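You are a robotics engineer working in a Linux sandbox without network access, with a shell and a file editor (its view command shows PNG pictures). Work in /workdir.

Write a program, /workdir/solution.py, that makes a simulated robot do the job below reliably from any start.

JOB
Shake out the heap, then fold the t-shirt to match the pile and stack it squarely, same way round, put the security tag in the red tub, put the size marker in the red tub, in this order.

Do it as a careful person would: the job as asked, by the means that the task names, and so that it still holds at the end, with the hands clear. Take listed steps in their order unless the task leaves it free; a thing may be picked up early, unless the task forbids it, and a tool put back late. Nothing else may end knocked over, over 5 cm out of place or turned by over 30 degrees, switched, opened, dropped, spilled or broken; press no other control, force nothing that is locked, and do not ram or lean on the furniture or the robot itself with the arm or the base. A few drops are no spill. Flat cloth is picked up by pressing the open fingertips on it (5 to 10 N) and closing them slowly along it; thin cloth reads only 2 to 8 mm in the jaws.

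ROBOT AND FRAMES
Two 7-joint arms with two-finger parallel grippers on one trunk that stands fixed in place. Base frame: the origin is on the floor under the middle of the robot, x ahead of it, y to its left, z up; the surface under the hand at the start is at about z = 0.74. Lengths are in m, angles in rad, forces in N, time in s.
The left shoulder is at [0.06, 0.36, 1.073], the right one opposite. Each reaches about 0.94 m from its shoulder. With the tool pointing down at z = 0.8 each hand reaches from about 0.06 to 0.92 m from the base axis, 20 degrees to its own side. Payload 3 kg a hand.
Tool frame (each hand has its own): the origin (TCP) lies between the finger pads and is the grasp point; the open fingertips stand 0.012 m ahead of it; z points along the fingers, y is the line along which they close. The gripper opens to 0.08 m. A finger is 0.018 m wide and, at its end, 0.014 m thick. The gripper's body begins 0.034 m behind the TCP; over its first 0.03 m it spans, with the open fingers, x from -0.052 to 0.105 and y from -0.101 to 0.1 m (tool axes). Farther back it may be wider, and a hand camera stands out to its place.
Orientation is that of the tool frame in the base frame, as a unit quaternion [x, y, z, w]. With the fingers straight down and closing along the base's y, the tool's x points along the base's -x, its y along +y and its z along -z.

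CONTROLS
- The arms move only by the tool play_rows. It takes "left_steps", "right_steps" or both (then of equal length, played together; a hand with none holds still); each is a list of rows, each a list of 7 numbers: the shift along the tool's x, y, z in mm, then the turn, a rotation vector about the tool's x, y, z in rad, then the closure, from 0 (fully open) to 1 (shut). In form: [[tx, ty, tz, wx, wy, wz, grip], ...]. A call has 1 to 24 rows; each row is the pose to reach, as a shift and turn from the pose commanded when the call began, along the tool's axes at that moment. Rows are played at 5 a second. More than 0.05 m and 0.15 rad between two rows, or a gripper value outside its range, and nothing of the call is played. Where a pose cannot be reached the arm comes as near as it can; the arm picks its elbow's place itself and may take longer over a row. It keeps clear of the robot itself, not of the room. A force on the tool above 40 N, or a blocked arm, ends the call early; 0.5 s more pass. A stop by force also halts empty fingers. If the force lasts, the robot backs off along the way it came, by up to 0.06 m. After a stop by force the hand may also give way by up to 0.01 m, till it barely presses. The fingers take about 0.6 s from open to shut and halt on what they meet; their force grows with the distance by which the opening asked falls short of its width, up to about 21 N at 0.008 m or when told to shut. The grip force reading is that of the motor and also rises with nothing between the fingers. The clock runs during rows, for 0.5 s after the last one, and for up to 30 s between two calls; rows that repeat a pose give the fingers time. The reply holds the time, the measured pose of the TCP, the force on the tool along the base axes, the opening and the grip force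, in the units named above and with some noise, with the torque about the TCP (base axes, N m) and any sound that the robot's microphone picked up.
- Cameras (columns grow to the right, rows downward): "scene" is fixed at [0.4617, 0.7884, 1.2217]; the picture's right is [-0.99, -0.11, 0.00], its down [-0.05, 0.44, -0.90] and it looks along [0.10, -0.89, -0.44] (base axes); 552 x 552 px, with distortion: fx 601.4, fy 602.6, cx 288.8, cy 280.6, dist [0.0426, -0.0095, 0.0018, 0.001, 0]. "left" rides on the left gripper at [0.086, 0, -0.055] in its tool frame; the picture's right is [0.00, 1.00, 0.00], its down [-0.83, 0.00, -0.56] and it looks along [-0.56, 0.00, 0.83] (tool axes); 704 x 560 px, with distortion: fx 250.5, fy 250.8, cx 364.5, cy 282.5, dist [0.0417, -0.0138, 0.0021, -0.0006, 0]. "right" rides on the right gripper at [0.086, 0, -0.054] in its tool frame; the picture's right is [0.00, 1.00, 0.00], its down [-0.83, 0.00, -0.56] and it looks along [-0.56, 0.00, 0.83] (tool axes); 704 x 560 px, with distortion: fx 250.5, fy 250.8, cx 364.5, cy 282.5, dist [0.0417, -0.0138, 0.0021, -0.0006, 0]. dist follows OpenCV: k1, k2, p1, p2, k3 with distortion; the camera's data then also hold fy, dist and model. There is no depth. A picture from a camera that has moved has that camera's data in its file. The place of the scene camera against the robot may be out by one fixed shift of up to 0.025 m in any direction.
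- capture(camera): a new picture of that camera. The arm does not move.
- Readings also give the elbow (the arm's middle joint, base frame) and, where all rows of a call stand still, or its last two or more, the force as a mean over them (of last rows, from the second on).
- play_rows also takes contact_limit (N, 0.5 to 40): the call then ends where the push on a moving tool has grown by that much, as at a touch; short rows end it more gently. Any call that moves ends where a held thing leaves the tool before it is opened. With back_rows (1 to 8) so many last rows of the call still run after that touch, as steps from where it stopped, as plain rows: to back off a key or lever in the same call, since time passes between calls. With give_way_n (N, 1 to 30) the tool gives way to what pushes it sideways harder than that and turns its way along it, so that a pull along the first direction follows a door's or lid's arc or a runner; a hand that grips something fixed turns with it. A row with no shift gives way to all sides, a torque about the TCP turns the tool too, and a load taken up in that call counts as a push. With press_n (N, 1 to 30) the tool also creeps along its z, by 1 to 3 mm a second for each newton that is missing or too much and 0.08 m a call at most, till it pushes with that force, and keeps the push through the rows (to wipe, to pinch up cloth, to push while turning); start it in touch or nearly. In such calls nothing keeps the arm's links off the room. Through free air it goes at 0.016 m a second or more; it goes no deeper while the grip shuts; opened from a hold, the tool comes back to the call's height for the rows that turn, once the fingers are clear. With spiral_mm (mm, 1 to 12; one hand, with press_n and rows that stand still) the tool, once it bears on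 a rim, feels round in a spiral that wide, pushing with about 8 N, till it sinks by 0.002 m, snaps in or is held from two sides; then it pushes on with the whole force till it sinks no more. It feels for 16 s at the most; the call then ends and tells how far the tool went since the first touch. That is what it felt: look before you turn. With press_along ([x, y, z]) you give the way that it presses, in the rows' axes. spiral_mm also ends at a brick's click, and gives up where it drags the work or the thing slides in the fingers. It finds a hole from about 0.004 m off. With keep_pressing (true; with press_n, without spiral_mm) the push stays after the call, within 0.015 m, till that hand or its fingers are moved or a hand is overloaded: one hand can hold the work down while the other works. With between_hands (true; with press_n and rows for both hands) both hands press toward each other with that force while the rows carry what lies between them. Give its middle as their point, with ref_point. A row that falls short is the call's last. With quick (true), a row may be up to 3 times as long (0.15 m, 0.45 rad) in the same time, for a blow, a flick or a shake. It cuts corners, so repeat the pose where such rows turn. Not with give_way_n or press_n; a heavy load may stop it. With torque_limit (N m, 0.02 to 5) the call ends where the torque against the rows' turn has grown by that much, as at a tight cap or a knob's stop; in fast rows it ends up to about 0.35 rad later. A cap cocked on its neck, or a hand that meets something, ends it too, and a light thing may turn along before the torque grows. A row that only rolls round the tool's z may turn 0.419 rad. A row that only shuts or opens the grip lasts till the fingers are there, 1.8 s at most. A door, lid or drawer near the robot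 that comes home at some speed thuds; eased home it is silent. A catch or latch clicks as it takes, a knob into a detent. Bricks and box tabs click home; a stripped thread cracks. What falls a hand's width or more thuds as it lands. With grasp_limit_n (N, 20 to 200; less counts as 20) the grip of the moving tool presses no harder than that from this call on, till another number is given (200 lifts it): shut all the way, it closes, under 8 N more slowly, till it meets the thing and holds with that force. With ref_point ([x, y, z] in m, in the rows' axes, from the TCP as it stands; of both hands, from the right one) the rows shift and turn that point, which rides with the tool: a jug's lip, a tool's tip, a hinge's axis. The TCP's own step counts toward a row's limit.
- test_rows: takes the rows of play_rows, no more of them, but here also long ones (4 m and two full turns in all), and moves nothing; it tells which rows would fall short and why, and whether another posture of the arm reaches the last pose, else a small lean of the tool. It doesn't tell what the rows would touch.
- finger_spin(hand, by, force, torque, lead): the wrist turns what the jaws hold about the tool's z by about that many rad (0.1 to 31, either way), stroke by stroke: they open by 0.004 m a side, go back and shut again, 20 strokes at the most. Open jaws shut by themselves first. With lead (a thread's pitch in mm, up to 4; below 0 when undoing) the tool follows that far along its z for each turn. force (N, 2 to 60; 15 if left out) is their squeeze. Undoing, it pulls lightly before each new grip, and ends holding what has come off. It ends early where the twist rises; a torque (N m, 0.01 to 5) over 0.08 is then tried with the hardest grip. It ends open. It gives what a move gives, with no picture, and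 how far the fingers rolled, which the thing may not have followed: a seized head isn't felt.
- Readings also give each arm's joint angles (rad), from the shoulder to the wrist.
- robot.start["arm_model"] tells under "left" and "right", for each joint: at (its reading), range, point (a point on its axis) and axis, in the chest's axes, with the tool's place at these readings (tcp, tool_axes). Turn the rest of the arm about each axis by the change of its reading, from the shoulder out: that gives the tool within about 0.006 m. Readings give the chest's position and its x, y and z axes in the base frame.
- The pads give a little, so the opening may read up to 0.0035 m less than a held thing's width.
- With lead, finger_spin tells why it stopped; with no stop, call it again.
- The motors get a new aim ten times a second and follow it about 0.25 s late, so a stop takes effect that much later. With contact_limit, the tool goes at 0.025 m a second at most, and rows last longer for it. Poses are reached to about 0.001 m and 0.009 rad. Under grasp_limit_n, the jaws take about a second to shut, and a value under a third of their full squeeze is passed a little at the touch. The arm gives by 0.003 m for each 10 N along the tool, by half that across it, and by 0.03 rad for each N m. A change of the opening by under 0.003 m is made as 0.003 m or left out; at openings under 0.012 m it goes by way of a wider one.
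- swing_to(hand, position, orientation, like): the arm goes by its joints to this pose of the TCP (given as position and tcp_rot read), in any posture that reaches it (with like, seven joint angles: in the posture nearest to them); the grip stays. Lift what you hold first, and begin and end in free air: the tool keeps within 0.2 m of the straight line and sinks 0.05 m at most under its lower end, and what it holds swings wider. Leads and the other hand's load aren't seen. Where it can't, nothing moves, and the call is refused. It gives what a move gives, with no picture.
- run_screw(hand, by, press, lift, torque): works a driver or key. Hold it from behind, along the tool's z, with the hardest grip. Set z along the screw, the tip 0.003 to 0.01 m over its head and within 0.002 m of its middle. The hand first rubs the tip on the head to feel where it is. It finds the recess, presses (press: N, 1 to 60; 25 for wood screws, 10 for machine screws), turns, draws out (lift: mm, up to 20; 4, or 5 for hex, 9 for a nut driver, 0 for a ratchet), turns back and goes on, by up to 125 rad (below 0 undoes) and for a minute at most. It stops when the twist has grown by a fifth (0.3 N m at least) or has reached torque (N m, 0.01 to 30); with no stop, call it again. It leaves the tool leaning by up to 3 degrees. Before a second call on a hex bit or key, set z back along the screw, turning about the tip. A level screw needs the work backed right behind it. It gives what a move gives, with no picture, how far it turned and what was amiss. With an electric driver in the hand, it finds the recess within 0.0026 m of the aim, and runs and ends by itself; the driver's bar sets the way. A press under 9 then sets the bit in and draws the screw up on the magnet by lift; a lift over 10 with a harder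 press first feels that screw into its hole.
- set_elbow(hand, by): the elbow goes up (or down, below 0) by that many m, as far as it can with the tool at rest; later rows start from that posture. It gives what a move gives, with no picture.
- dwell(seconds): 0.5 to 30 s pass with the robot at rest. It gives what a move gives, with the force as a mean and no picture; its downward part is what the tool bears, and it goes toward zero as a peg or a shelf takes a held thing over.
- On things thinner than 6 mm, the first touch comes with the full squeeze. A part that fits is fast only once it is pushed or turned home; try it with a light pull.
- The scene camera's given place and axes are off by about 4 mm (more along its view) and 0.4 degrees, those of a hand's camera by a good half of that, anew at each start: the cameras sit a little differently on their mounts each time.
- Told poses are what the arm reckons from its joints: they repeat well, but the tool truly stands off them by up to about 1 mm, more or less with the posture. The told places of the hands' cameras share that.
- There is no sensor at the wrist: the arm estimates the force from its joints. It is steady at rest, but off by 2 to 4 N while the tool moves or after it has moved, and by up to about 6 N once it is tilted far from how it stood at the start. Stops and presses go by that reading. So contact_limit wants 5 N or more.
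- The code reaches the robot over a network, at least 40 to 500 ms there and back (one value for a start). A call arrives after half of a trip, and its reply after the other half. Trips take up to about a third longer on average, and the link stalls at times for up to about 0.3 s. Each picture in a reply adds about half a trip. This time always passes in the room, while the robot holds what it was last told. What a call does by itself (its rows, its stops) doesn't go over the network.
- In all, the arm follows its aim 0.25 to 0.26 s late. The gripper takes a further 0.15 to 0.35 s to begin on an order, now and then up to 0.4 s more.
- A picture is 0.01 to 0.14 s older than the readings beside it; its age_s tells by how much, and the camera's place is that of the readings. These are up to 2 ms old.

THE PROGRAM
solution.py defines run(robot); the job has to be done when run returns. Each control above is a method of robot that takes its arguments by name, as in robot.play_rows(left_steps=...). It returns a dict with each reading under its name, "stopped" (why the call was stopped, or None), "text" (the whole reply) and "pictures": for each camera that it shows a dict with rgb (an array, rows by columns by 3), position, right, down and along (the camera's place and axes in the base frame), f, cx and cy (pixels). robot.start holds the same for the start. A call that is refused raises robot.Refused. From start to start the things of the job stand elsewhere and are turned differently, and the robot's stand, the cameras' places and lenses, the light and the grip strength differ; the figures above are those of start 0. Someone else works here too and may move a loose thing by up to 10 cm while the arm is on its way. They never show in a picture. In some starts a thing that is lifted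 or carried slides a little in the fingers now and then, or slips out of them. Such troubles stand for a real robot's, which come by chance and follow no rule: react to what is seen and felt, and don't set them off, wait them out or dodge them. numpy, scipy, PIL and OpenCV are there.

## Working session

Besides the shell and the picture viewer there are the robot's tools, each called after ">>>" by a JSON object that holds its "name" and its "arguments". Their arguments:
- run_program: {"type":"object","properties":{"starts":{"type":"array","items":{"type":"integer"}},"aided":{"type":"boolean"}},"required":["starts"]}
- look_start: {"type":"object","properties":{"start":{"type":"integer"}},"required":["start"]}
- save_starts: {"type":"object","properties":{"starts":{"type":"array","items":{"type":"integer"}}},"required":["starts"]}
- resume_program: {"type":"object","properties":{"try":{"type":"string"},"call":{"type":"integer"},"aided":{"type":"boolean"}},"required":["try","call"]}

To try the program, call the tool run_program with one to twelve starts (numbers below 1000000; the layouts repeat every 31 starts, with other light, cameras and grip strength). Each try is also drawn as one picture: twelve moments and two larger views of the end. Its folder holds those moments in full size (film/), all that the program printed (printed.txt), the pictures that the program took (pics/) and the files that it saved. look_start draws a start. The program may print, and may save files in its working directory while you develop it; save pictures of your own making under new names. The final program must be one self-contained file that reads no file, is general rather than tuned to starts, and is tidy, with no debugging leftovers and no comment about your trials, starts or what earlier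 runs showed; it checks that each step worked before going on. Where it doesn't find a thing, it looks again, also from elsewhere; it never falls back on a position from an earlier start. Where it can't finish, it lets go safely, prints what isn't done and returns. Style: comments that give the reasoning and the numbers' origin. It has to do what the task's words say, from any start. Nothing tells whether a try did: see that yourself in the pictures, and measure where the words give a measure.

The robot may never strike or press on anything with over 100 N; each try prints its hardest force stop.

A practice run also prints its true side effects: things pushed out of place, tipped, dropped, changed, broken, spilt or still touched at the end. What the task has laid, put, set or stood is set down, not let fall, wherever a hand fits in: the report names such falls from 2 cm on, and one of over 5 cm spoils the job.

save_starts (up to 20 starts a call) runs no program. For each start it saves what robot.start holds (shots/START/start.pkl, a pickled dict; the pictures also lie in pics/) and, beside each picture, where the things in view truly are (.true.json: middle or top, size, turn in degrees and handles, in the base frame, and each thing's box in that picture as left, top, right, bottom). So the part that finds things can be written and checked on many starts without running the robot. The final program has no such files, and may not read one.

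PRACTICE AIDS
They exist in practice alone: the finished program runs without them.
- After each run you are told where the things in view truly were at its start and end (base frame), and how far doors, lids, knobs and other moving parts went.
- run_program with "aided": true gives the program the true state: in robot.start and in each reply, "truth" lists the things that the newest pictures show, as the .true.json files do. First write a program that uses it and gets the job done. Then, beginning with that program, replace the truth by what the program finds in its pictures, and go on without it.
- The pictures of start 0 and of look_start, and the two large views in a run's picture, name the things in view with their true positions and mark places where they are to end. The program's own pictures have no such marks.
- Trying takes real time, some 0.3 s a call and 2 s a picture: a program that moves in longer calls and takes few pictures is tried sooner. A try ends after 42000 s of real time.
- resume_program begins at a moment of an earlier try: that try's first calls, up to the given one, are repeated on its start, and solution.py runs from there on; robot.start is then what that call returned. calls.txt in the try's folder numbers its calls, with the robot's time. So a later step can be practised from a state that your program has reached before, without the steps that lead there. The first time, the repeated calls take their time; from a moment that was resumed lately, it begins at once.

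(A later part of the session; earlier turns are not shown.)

View /workdir/dev/o.png

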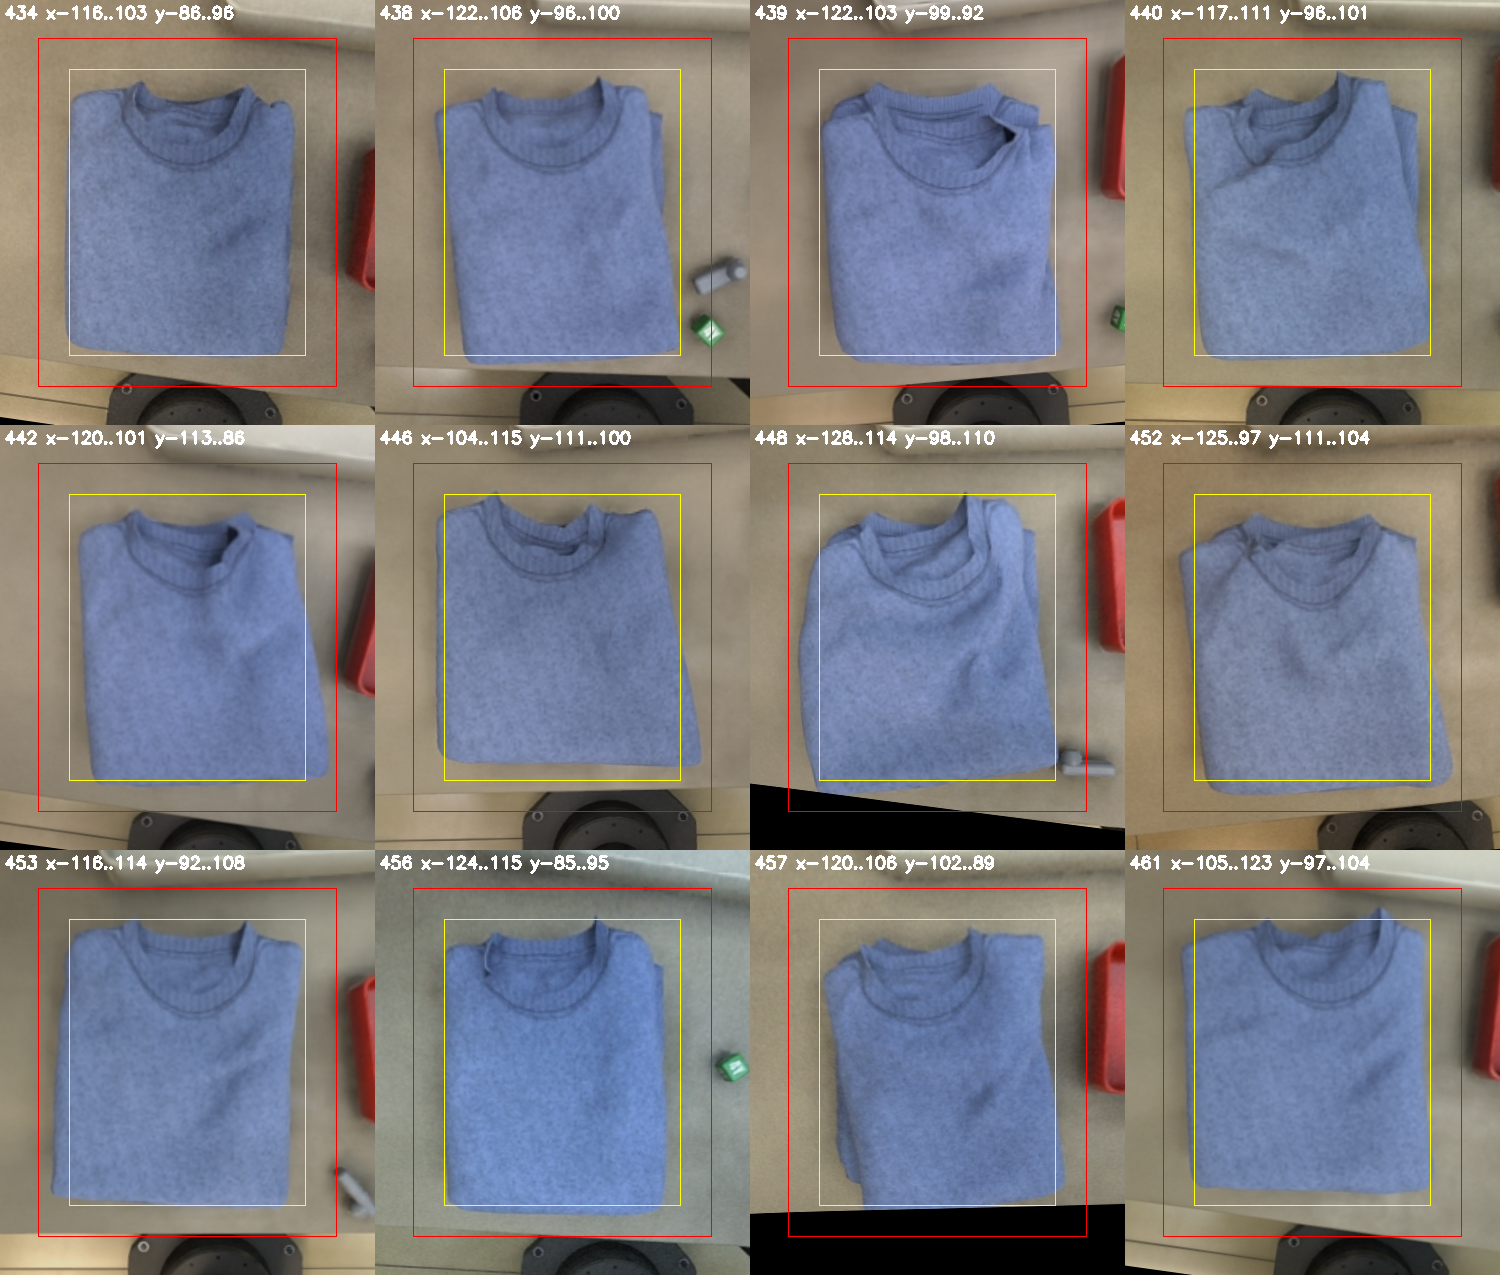

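```bash
cd /workdir/dev; cp o.png fin070.png; python3 fin.py 070 rej; cd ..; grep -n "^def \|^class \|    def " src/c_job.py src/d_small.py; sed -n '/^def run/,$p' solution.py; for s in 439 440 442 446 448; do echo == $s; cat runs/070_start$s/printed.txt; done
```

```text
src/c_job.py:6:def swung(point, angle):
src/c_job.py:12:class Line:
src/c_job.py:19:    def __init__(self, far, direction, swing, drift=0.0, skew=0.0):
src/c_job.py:25:    def point(self, run, width=0.0):
src/c_job.py:30:class Table:
src/c_job.py:33:    def __init__(self, arms):
src/c_job.py:39:    def set_edge(self, edge):
src/c_job.py:48:    def picture_from(self, position):
src/c_job.py:55:    def survey(self, y=0.55):
src/c_job.py:62:    def locate_pile(self):
src/c_job.py:77:    def locate_edge(self):
src/c_job.py:81:    def pile_left(self):
src/c_job.py:86:    def park_right(self):
src/c_job.py:89:    def ready_right(self, angle=0.65):
src/c_job.py:93:    def home_left(self, y=0.4):
src/c_job.py:96:    def move_right(self, position, pace=0.03):
src/c_job.py:100:    def holds(self, hand):
src/c_job.py:105:    def check_hold(self, *hands):
src/c_job.py:110:    def press(self, hand, poses):
src/c_job.py:114:    def pinch(self, hand, xy, rot, gap, floor=TABLE_Z):
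src/c_job.py:126:    def pinch_left(self, xy, closing, gap=0.04, later=0.0, travel=(0, 0)):
src/c_job.py:132:    def right_can_pinch(self, xy):
src/c_job.py:138:    def pinch_right(self, xy, gap):
src/c_job.py:142:    def pinch_outline(self, choose, cloth=None, paired=False):
src/c_job.py:166:    def stroke(self, xy, shift, spin=0.0, gap=0.03, closing=None, floor=TABLE_Z):
src/c_job.py:179:    def release(self, **wipes):
src/c_job.py:187:    def shake(self, xy, drop):
src/c_job.py:197:    def shake_and_trail(self, drop=LONGEST_HANG):
src/c_job.py:211:    def release_right(self):
src/c_job.py:221:    def withdraw(self):
src/c_job.py:244:    def pair_pose(self, line, run, z, width):
src/c_job.py:249:    def pair_to(self, line, width, *stops, pace=0.045):
src/c_job.py:254:    def lift_pair(self, width):
src/c_job.py:262:    def lay_pair(self, line, width, runs, heights):
src/c_job.py:271:def shake_out_heap(table):
src/c_job.py:289:def take_far_end(table):
src/c_job.py:298:def hand_over(table):
src/c_job.py:315:def hold_diagonal(table):
src/c_job.py:327:def pull_taut(table):
src/c_job.py:331:    def apart():
src/c_job.py:344:def lay_wide(table):
src/c_job.py:363:def open_out(table):
src/c_job.py:371:    def near_left(cloth):
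src/c_job.py:398:def take_hem(table):
src/c_job.py:433:def lay_by_hem(table):
src/c_job.py:443:def put_down_hem(table):
src/c_job.py:453:def fold_in_half(table):
src/c_job.py:482:def draw_onto_table(table):
src/c_job.py:502:def fold_over(table, edge, travel, height, low):
src/c_job.py:519:def fold_sides(table):
src/c_job.py:544:def fold(table):
src/c_job.py:561:class Packet:
src/c_job.py:570:    def __init__(self, table):
src/c_job.py:574:    def slide_to_edge(self):
src/c_job.py:603:    def at_edge(self, inward, z, pace=0.012, pitch=1.0, aside=0.0):
src/c_job.py:606:    def over_pile(self, along, above, pace=0.02, pitch=0.0, aside=0.0):
src/c_job.py:612:    def pose(hand, stop, apart, splay=SPLAY, left_up=0.0):
src/c_job.py:617:    def move(self, grip, *stops, wider=0.0, **stance):
src/c_job.py:623:    def swing_to_edge(self, hand, posture):
src/c_job.py:633:    def take(self):
src/c_job.py:656:    def drape(self):
src/c_job.py:684:    def smooth_collar(self):
src/c_job.py:701:def collar_offset(table, z):
src/c_job.py:714:def collar_in_place(table, z):
src/c_job.py:719:def lies_beside_pile(table):
src/c_job.py:726:def stack_flaw(table):
src/c_job.py:745:def take_off_pile(table):
src/c_job.py:756:def fold_and_stack(table):
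src/d_small.py:6:class SmallThing:
src/d_small.py:11:    def __init__(self, table, name, finder):
src/d_small.py:16:    def picture_over(self, xy, height):
src/d_small.py:23:    def search(self, finder, name, near):
src/d_small.py:34:    def obstacles(self, picture, near):
src/d_small.py:41:    def choose_grasp(self, thing, others):
src/d_small.py:61:    def pick(self, thing):
src/d_small.py:85:    def check_hold(self):
src/d_small.py:89:    def set_in_tub(self, tub, lean):
src/d_small.py:125:    def put_back(self):
src/d_small.py:135:    def put_in_tub(self):
src/d_small.py:156:def run(robot):
def run(robot):
    table = Table(Arms(robot))
    steps = {"shake out, fold and stack the t-shirt": lambda: fold_and_stack(table),
             f"put the {TAG} in the red tub": SmallThing(table, TAG, find_tag).put_in_tub,
             f"put the {MARKER} in the red tub": SmallThing(table, MARKER, find_marker).put_in_tub}
    try:
        for name in list(steps):
            steps[name]()
            del steps[name]
    except Mishap as mishap:
        print(f"Stopped because {mishap}. Not done: {'; '.join(steps)}.")
    try:
        table.withdraw()
    except Mishap as mishap:
        print(f"The hands could not be withdrawn: {mishap}.")
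== 439
Beginning again because the shirt does not lie squarely on the pile.
== 440
Beginning again because the shirt does not lie squarely on the pile.
Beginning again because stopped in row 4 (left hand): the held thing left the tool; the commanded pose is now the measured one.
Beginning again because the collar does not show in the middle on top.
== 442
Beginning again because the shirt does not lie squarely on the pile.
Beginning again because the shirt does not lie squarely on the pile.
Beginning again because the shirt does not lie squarely on the pile.
Not done as asked: the shirt does not lie squarely on the pile.
== 446
Beginning again because the place to pinch is not clear to the left of the other hand.
Beginning again because the shirt does not lie squarely on the pile.
Beginning again because the shirt does not lie squarely on the pile.
Beginning again because the place to pinch is not clear to the left of the other hand.
Beginning again because the shirt does not lie squarely on the pile.
Stopped because the shirt is not in the left hand. Not done: shake out, fold and stack the t-shirt; put the security tag in the red tub; put the size marker in the red tub.
== 448
Beginning again because the shirt does not lie squarely on the pile.
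Beginning again because the shirt does not lie squarely on the pile.
```

View /workdir/dev/o.png

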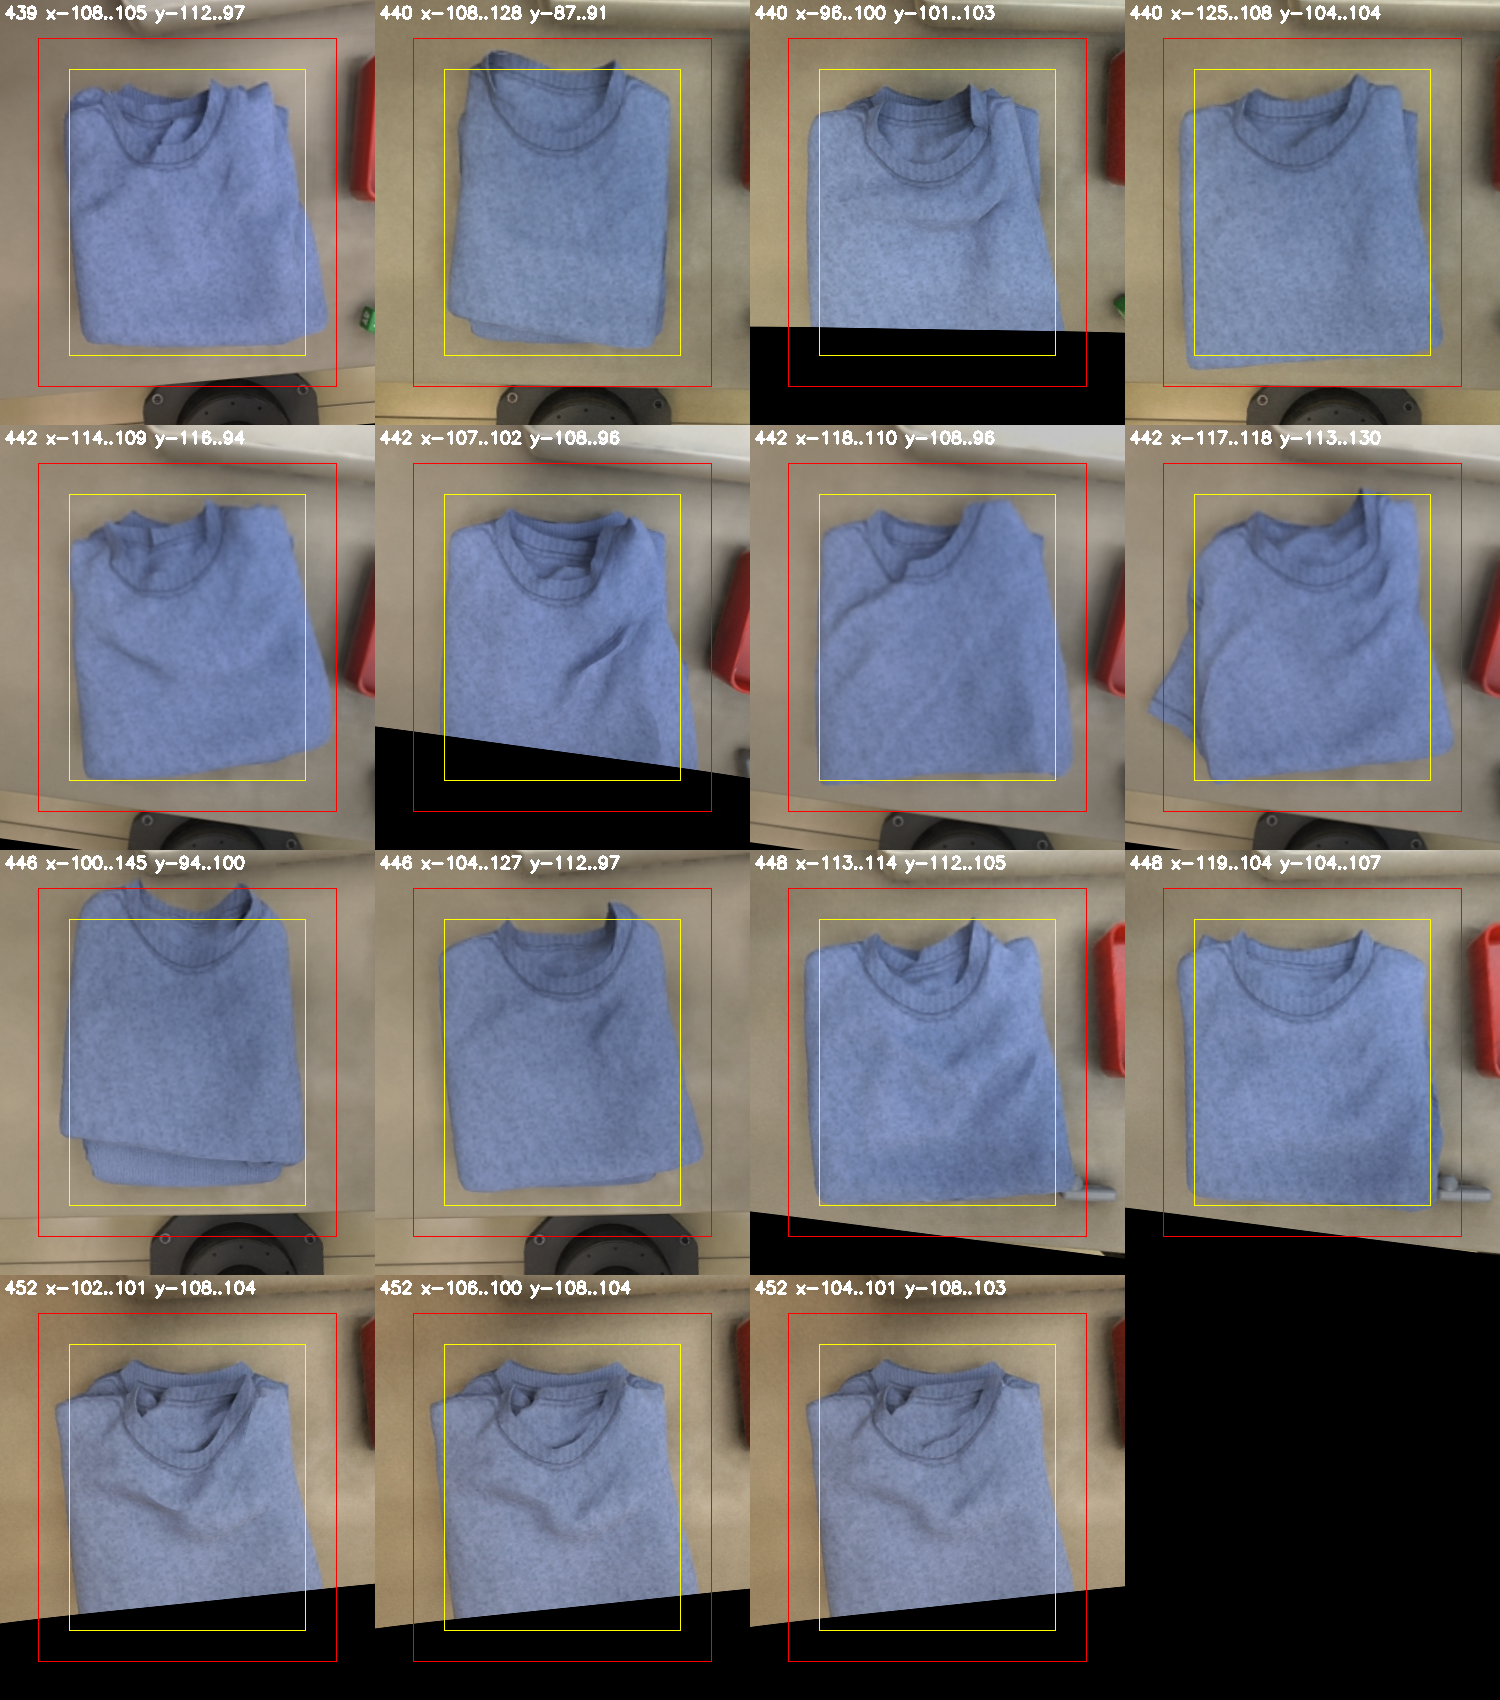

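```bash
cd /workdir; sed -n 556,800p src/c_job.py; diff dev/src_065/c_job.py src/c_job.py
```

```text
# ---------------------------------------------------------------- step 3: stack


class Packet:
    """The folded shirt on its way from the table to the pile.

    A pinch from above would take only its top layers, so it is taken by its faces where it overhangs the table.
    """

    OVERHANG = 0.055  # enough for the fingers' length of 0.046, and too little to pull the packet down
    SPLAY = 0.35

    def __init__(self, table):
        self.table, self.arms = table, table.arms
        self.y = self.skew = self.size = self.width = None

    def slide_to_edge(self):
        """Slide and turn the packet till it lies square with its shoulders over the edge, where both hands reach."""
        table = self.table
        goal_y = max(0.46, table.pile_left() + 0.125)
        for _ in range(6):
            picture = table.picture_from([table.edge + 0.14, goal_y, 1.03])
            table.set_edge(find_edge(picture, table.edge, 0.015))
            cloth = Cloth(picture, table.pile, table.edge, TABLE_Z + 0.012)
            fit = Fit(cloth, packet_template, np.pi + np.arange(-0.7, 0.5, 0.02), PACKET_LENGTH / 2)
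            up, side = fit.local(cloth.points)
            shoulders = abs(abs(side) - 0.066) < 0.015
            # It spreads by 0.005 to 0.02 on the pile, and must then be within 0.025 of the pile's width.
            self.width = np.ptp(side)
            if fit.misfit > 0.15 or not 0.16 < self.width < 0.205:
                raise Mishap("the shirt is not folded to the pile's shape")
            crease, top = np.percentile(up[shoulders], (1, 99))
            self.size = self.size or top - crease  # measured at the first look, before its end droops
            end, self.skew = fit.point(crease + self.size), wrap(bearing(fit.up) - np.pi)
            goal = np.array([table.edge - self.OVERHANG, goal_y])
            log("packet", round(fit.misfit, 3), "skew", round(self.skew, 2), "size", round(top - crease, 3), round(np.ptp(side), 3), "off", (end - goal).round(3), "edge", round(table.edge, 3))  #dev
            if abs(self.skew) < 0.07 and abs(end[0] - goal[0]) < 0.008 and abs(end[1] - goal[1]) < 0.015:
                self.y, self.size = end[1], self.size + end[0] - goal[0]
                return
            middle = end - 0.115 * fit.up
            table.stroke(middle, goal + [0.115, 0] - middle, -self.skew, FULL_GAP, fit.side, TABLE_Z + 0.008)
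        raise Mishap("the folded shirt could not be slid to the table's edge")

    # A stop for the two hands is (point midway between them, yaw, pitch, pace).

    def at_edge(self, inward, z, pace=0.012, pitch=1.0, aside=0.0):
        return np.array([self.table.edge + inward, self.y + aside, z]), 0.0, pitch, pace

    def over_pile(self, along, above, pace=0.02, pitch=0.0, aside=0.0):
        pile = self.table.pile
        xy = pile.centre + along * pile.along + aside * pile.across
        return at(xy, PILE_TOP + above), bearing(pile.along) - self.skew, pitch, pace

    @staticmethod
    def pose(hand, stop, apart, splay=SPLAY, left_up=0.0):
        middle, yaw, pitch, _ = stop
        offset = at(SIDE[hand] * apart / 2 * left_of(heading(yaw)), left_up * (hand == "left"))
        return middle + offset, splayed(hand, yaw, pitch, splay)

    def move(self, grip, *stops, wider=0.0, **stance):
        # Each grip goes 0.023 inside a side fold, where it pins the flap too; 0.132 is the hands' least.
        apart = np.clip(self.width - 0.046, 0.132, 0.15) + wider
        self.arms.move(**{hand: [(*self.pose(hand, stop, apart, **stance), grip, stop[3]) for stop in stops]
                          for hand in SIDE})

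    def swing_to_edge(self, hand, posture):
        """The wrist ends close to the trunk, and a way there may be refused; then offer places with more room."""
        for inward, z, apart in ((-0.05, 0.86, 0.22), (-0.05, 0.86, 0.26), (-0.01, 0.86, 0.28), (0.02, 0.88, 0.3)):
            try:
                return self.arms.swing(hand, *self.pose(hand, self.at_edge(inward, z), apart), posture)
            except Mishap:
                log("refused", hand)  #dev
                continue
        raise Mishap(f"the {hand} arm found no way to the table's edge")

    def take(self):
        """Scoop the drooping shoulders up on the lower fingers, follow them in over the edge, and shut."""
        arms, edge = self.arms, self.at_edge
        arms.move(left=[([0.55, 0.6, 1.05], tool(-0.8), OPEN, 0.1)])
        # With the elbows out, both arms get from here to the pile within their joints' ranges.
        self.swing_to_edge("right", [1.75, 1.1, -0.7, 1.4, -0.8, 0.2, 0.65])
        self.swing_to_edge("left", [-2.15, 1.25, 0.85, 2.65, -0.3, -0.1, -3.0])
        self.move(OPEN, edge(-0.055, 0.84, 0.03), edge(-0.055, 0.8, 0.03), edge(-0.049, 0.764, 0.02))
        arms.look("left")  #dev
        # On this path the lower fingertip rounds the table's edge some 0.005 clear of it.
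        self.move(OPEN, edge(-0.03, 0.749), edge(-0.015, 0.751), edge(0.001, 0.765), edge(0.002, 0.785),
                  edge(0.016, 0.799))
        arms.look("left")  #dev
        arms.move(**{hand: [(None, None, SHUT)] for hand in SIDE})
        log("packet gaps", arms.gap("left"), arms.gap("right"))  #dev
        for hand in SIDE:
            if arms.gap(hand) < 0.0055:  # all layers read 0.006 to 0.01; while one hand holds, the other goes deeper
                deeper = arms.position(hand) + 0.012 * arms.rotation(hand)[:, 2]
                arms.move(**{hand: [(None, None, opening(0.04))]})
                arms.move(**{hand: [(deeper, None, None, 0.006), (None, None, SHUT)]})
                log("again", hand, arms.gap(hand))  #dev
        self.table.check_hold("left", "right")

    def drape(self):
        """Hang the packet over the pile's near edge and lay it down taut, turning about its crease."""
        edge, over = self.at_edge, self.over_pile
        self.move(SHUT, edge(0.03, 0.86, 0.02, 0.65, -0.01), edge(0.04, 0.95, 0.02, 0.3, -0.04),
                  edge(0.04, 1.03, 0.03, 0.1, -0.08), *[over(-0.09, 0.265, 0.03)] * 2)
        # The overhang is in the fingers, and the bend under their tips uses up another 0.013.
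        crease, radius = np.array([0.008 - self.size / 2, 0.012]), self.size - self.OVERHANG - 0.013
        arc = [crease + radius * heading(angle) for angle in np.linspace(1.9, 0.18, 10)]
        # Coming in from the right, the outer flap, which hangs ajar, is brushed shut by the pile's edge.
        asides = np.interp(range(len(arc)), (0, 2.5), (-0.04, 0))
        self.move(SHUT, *[over(arc[0][0], 0.225, 0.015, aside=asides[0])] * 3)
        self.arms.look("left")  #dev
        T_snap(self.arms, "hang")  #dev
        self.table.check_hold("left", "right")
        self.move(SHUT, *[over(*point, 0.016, aside=aside) for point, aside in zip(arc, asides)])
        self.arms.look("left")  #dev
        T_snap(self.arms, "laid")  #dev
        # The shoulders stand upright in the jaws, and the near fingers wipe them over. Their tips only graze the
        # packet, which is 0.03 high there and a little more on the left, where both sleeves end; lower, they would
        # drag it along. Opened, the hands need more room between them.
        along, above = arc[-1]
        self.move(opening(0.036), over(along, above))
        self.move(opening(0.036), over(along + 0.012, 0.043, 0.014, 0.03), over(along + 0.072, 0.037, 0.012, 0.15),
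                  over(along + 0.072, 0.1, 0.04, 0.15), wider=0.006, splay=self.SPLAY + 0.04, left_up=0.004)
        self.arms.move(right=[(self.arms.position("right") + [-0.08, -0.12, 0.08],)])
        self.table.park_right()
        T_snap(self.arms, "wiped")  #dev

    def smooth_collar(self):
        """The collar lay between the hands, and may stand up or lie turned in, which sets its seam back.

        Stroke it outward till the seam is in place, following the packet as it thins from chest to neck. The
        first stroke is the lightest; the last goes over the thick left side and may draw the shirt on a little.
        """
        for start, low, aside in ((0.045, 0.032, 0.0), (0.02, 0.025, -0.03), (0.02, 0.025, 0.0), (0.03, 0.026, 0.03)):
            stops = [self.over_pile(along, above, pace, 0.15, aside) for along, above, pace in (
                (start - 0.015, 0.09, 0.04), (start, 0.044, 0.02), (0.12, low, 0.012), (0.12, 0.13, 0.04))]
            self.arms.move(left=[(*self.pose("left", stop, 0.01), opening(0.014), stop[3]) for stop in stops])
            self.table.home_left()
            offset = collar_offset(self.table, STACK_TOP)
            if DRY: continue  #dev
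            if offset is None or offset[0] > -0.006:  # strokes do not mend a shirt that shows no collar at all
                return


def collar_offset(table, z):
    """How far, along and across the pile, a front neckline at this height is out of place; None if none shows.

    On a neatly folded shirt it dips to 0.042 from the centre.
    """
    pile = table.pile
    neck = pile.centre + 0.07 * pile.along
    front, seam = front_neckline(table.picture_from(at(neck + [0.04, 0], 0.97)), neck, pile.along, z)
    astray = seam - (pile.centre + 0.042 * pile.along)
    log("seam", round(float(front), 3), np.round([astray @ pile.along, astray @ pile.across], 3))  #dev
    return np.array([astray @ pile.along, astray @ pile.across]) if front > SEAM_SHOWS else None


def collar_in_place(table, z):
    offset = collar_offset(table, z)
    return offset is not None and abs(offset).max() < TOLERANCE


def lies_beside_pile(table):
    try:
        return table.survey(0.45).area > 0.02  # even a tight heap covers that much
    except Mishap:
        return False


def stack_flaw(table):
    """What is wrong with the stack, seen from above, or None. A fold is widest at half its height of 0.026."""
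    pile = table.pile
    view = TopView(table.picture_from(at(pile.centre + [0.07, 0], 1.07)), pile.centre, (0.2, 0.2), PILE_TOP + 0.013)
    collar_shows = collar_in_place(table, STACK_TOP)
    if lies_beside_pile(table):  # from above, the bare pile would pass for a good stack
        return "the shirt is not on the pile"
    T_snap(table.arms, "end")  #dev
    blobs = view.blobs(view.blue(), 0.02)
    if not blobs:
        return "the pile is not where it was"
    points = view.xy[blobs[0]]
    box = Box(points)
    fill = len(points) * view.cell ** 2 / (box.long * box.wide)  # about 0.9, as the shoulders slope
    if pile.outside(points).max() > TOLERANCE or box.wide > PILE_WIDTH + TOLERANCE or fill < 0.85:
        return "the shirt does not lie squarely on the pile"
    return None if collar_shows else "the collar does not show in the middle on top"


def take_off_pile(table):
    """Pinch the shirt's chest, which is loose enough to come up alone, and lay the shirt beside the pile."""
    for along in (0.03, 0.0, 0.06):
        if table.pinch("left", table.pile.centre + along * table.pile.along, tool(-0.6), 0.05, PILE_TOP + 0.008):
            table.arms.move(left=[(at(table.arms.position("left"), 1.1), None, None, 0.03)])
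            table.shake_and_trail(0.4)
            return
        table.release(left=(0, 0))
    raise Mishap("the shirt could not be taken off the pile")


def fold_and_stack(table):
    """Steps 1 to 3. After a mishap or a poor stack, shake the shirt out again, for about half an hour in all."""
    table.park_right()
    table.locate_pile()
    if not collar_in_place(table, PILE_TOP):
        print("The pile shows no collar at its far end, so the shirt may not come to lie the same way round.")
    table.locate_edge()
    carried = False  # whether the shirt has been carried over the pile, so that it may lie there
    for attempt in range(1, ATTEMPTS + 1):
        last = attempt == ATTEMPTS or table.arms.state["time"] > 1400  # an attempt takes about 400 s
        try:
            if attempt == 1:
                shake_out_heap(table)
            else:
                table.withdraw()
                if carried and not lies_beside_pile(table):
                    take_off_pile(table)
                    table.locate_pile()
                table.pinch_outline(lambda cloth: cloth.best(0.3 * cloth.outline[:, 0] - cloth.cover))
                take_far_end(table)
            carried = False
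            fold(table)
            table.locate_pile()
            packet = Packet(table)
            packet.slide_to_edge()
            packet.take()
            T_force("packet")  #dev
            carried = True
            packet.drape()
            packet.smooth_collar()
            trouble = stack_flaw(table)
            T_force("checked")  #dev
            log("flaw", trouble)  #dev
        except Mishap as mishap:
            log("MISHAP", mishap)  #dev
            if last:
                raise
            trouble = mishap
        if trouble is None:
            return
        if last:
            print(f"Not done as asked: {trouble}.")
            return
        print(f"Beginning again because {trouble}.")
607d606
<         """The hands keep a little to the right: the outer flap spreads to the left, the more the shorter it is."""
609d607
<         aside -= np.interp(self.width, (0.17, 0.182), (0.002, 0.005))
614c612
<     def pose(hand, stop, apart, splay=SPLAY):
---
>     def pose(hand, stop, apart, splay=SPLAY, left_up=0.0):
616c614,615
<         return middle + at(SIDE[hand] * apart / 2 * left_of(heading(yaw)), 0), splayed(hand, yaw, pitch, splay)
---
>         offset = at(SIDE[hand] * apart / 2 * left_of(heading(yaw)), left_up * (hand == "left"))
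>         return middle + offset, splayed(hand, yaw, pitch, splay)
618c617
<     def move(self, grip, *stops, wider=0.0, splay=SPLAY):
---
>     def move(self, grip, *stops, wider=0.0, **stance):
621c620
<         self.arms.move(**{hand: [(*self.pose(hand, stop, apart, splay), grip, stop[3]) for stop in stops]
---
>         self.arms.move(**{hand: [(*self.pose(hand, stop, apart, **stance), grip, stop[3]) for stop in stops]
675c674,675
<         # packet, which is 0.03 high there; lower, they would drag it along. Opened, the hands need more room.
---
>         # packet, which is 0.03 high there and a little more on the left, where both sleeves end; lower, they would
>         # drag it along. Opened, the hands need more room between them.
679c679
<                   over(along + 0.072, 0.1, 0.04, 0.15), wider=0.006, splay=self.SPLAY + 0.04)
---
>                   over(along + 0.072, 0.1, 0.04, 0.15), wider=0.006, splay=self.SPLAY + 0.04, left_up=0.004)
685,689c685
<         """The collar lay between the hands and may still stand up. Pass over it at the packet's height of 0.02."""
<         stops = [self.over_pile(along, above, pace, 0.15) for along, above, pace in (
<             (0.03, 0.09, 0.04), (0.045, 0.044, 0.02), (0.12, 0.032, 0.012), (0.12, 0.13, 0.04))]
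<         self.arms.move(left=[(*self.pose("left", stop, 0.01), opening(0.014), stop[3]) for stop in stops])
<         self.table.home_left()
---
>         """The collar lay between the hands, and may stand up or lie turned in, which sets its seam back.
690a687,698
>         Stroke it outward till the seam is in place, following the packet as it thins from chest to neck. The
>         first stroke is the lightest; the last goes over the thick left side and may draw the shirt on a little.
>         """
>         for start, low, aside in ((0.045, 0.032, 0.0), (0.02, 0.025, -0.03), (0.02, 0.025, 0.0), (0.03, 0.026, 0.03)):
>             stops = [self.over_pile(along, above, pace, 0.15, aside) for along, above, pace in (
>                 (start - 0.015, 0.09, 0.04), (start, 0.044, 0.02), (0.12, low, 0.012), (0.12, 0.13, 0.04))]
>             self.arms.move(left=[(*self.pose("left", stop, 0.01), opening(0.014), stop[3]) for stop in stops])
>             self.table.home_left()
>             offset = collar_offset(self.table, STACK_TOP)
>             if DRY: continue  #dev
>             if offset is None or offset[0] > -0.006:  # strokes do not mend a shirt that shows no collar at all
>                 return
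692,693c700,705
< def collar_in_place(table, z):
<     """Whether a front neckline shows at this height where a neat shirt has it: dipping to 0.042 from the centre."""
---
> 
> def collar_offset(table, z):
>     """How far, along and across the pile, a front neckline at this height is out of place; None if none shows.
> 
>     On a neatly folded shirt it dips to 0.042 from the centre.
>     """
699c711,716
<     return front > SEAM_SHOWS and max(abs(astray @ pile.along), abs(astray @ pile.across)) < TOLERANCE
---
>     return np.array([astray @ pile.along, astray @ pile.across]) if front > SEAM_SHOWS else None
> 
> 
> def collar_in_place(table, z):
>     offset = collar_offset(table, z)
>     return offset is not None and abs(offset).max() < TOLERANCE
713c730
<     collar_shows = collar_in_place(table, PILE_TOP + 0.026)
---
>     collar_shows = collar_in_place(table, STACK_TOP)
```

```bash
cd /workdir/dev; python3 fin.py 065; cp o.png fin065.png; python3 fin.py 065 rej; cp o.png rej065.png; python3 -c "
import cv2,numpy as np
cv2.imwrite('o.png',np.vstack([cv2.imread('fin065.png'),cv2.imread('rej065.png')]))"; nproc
```

```text
2
```

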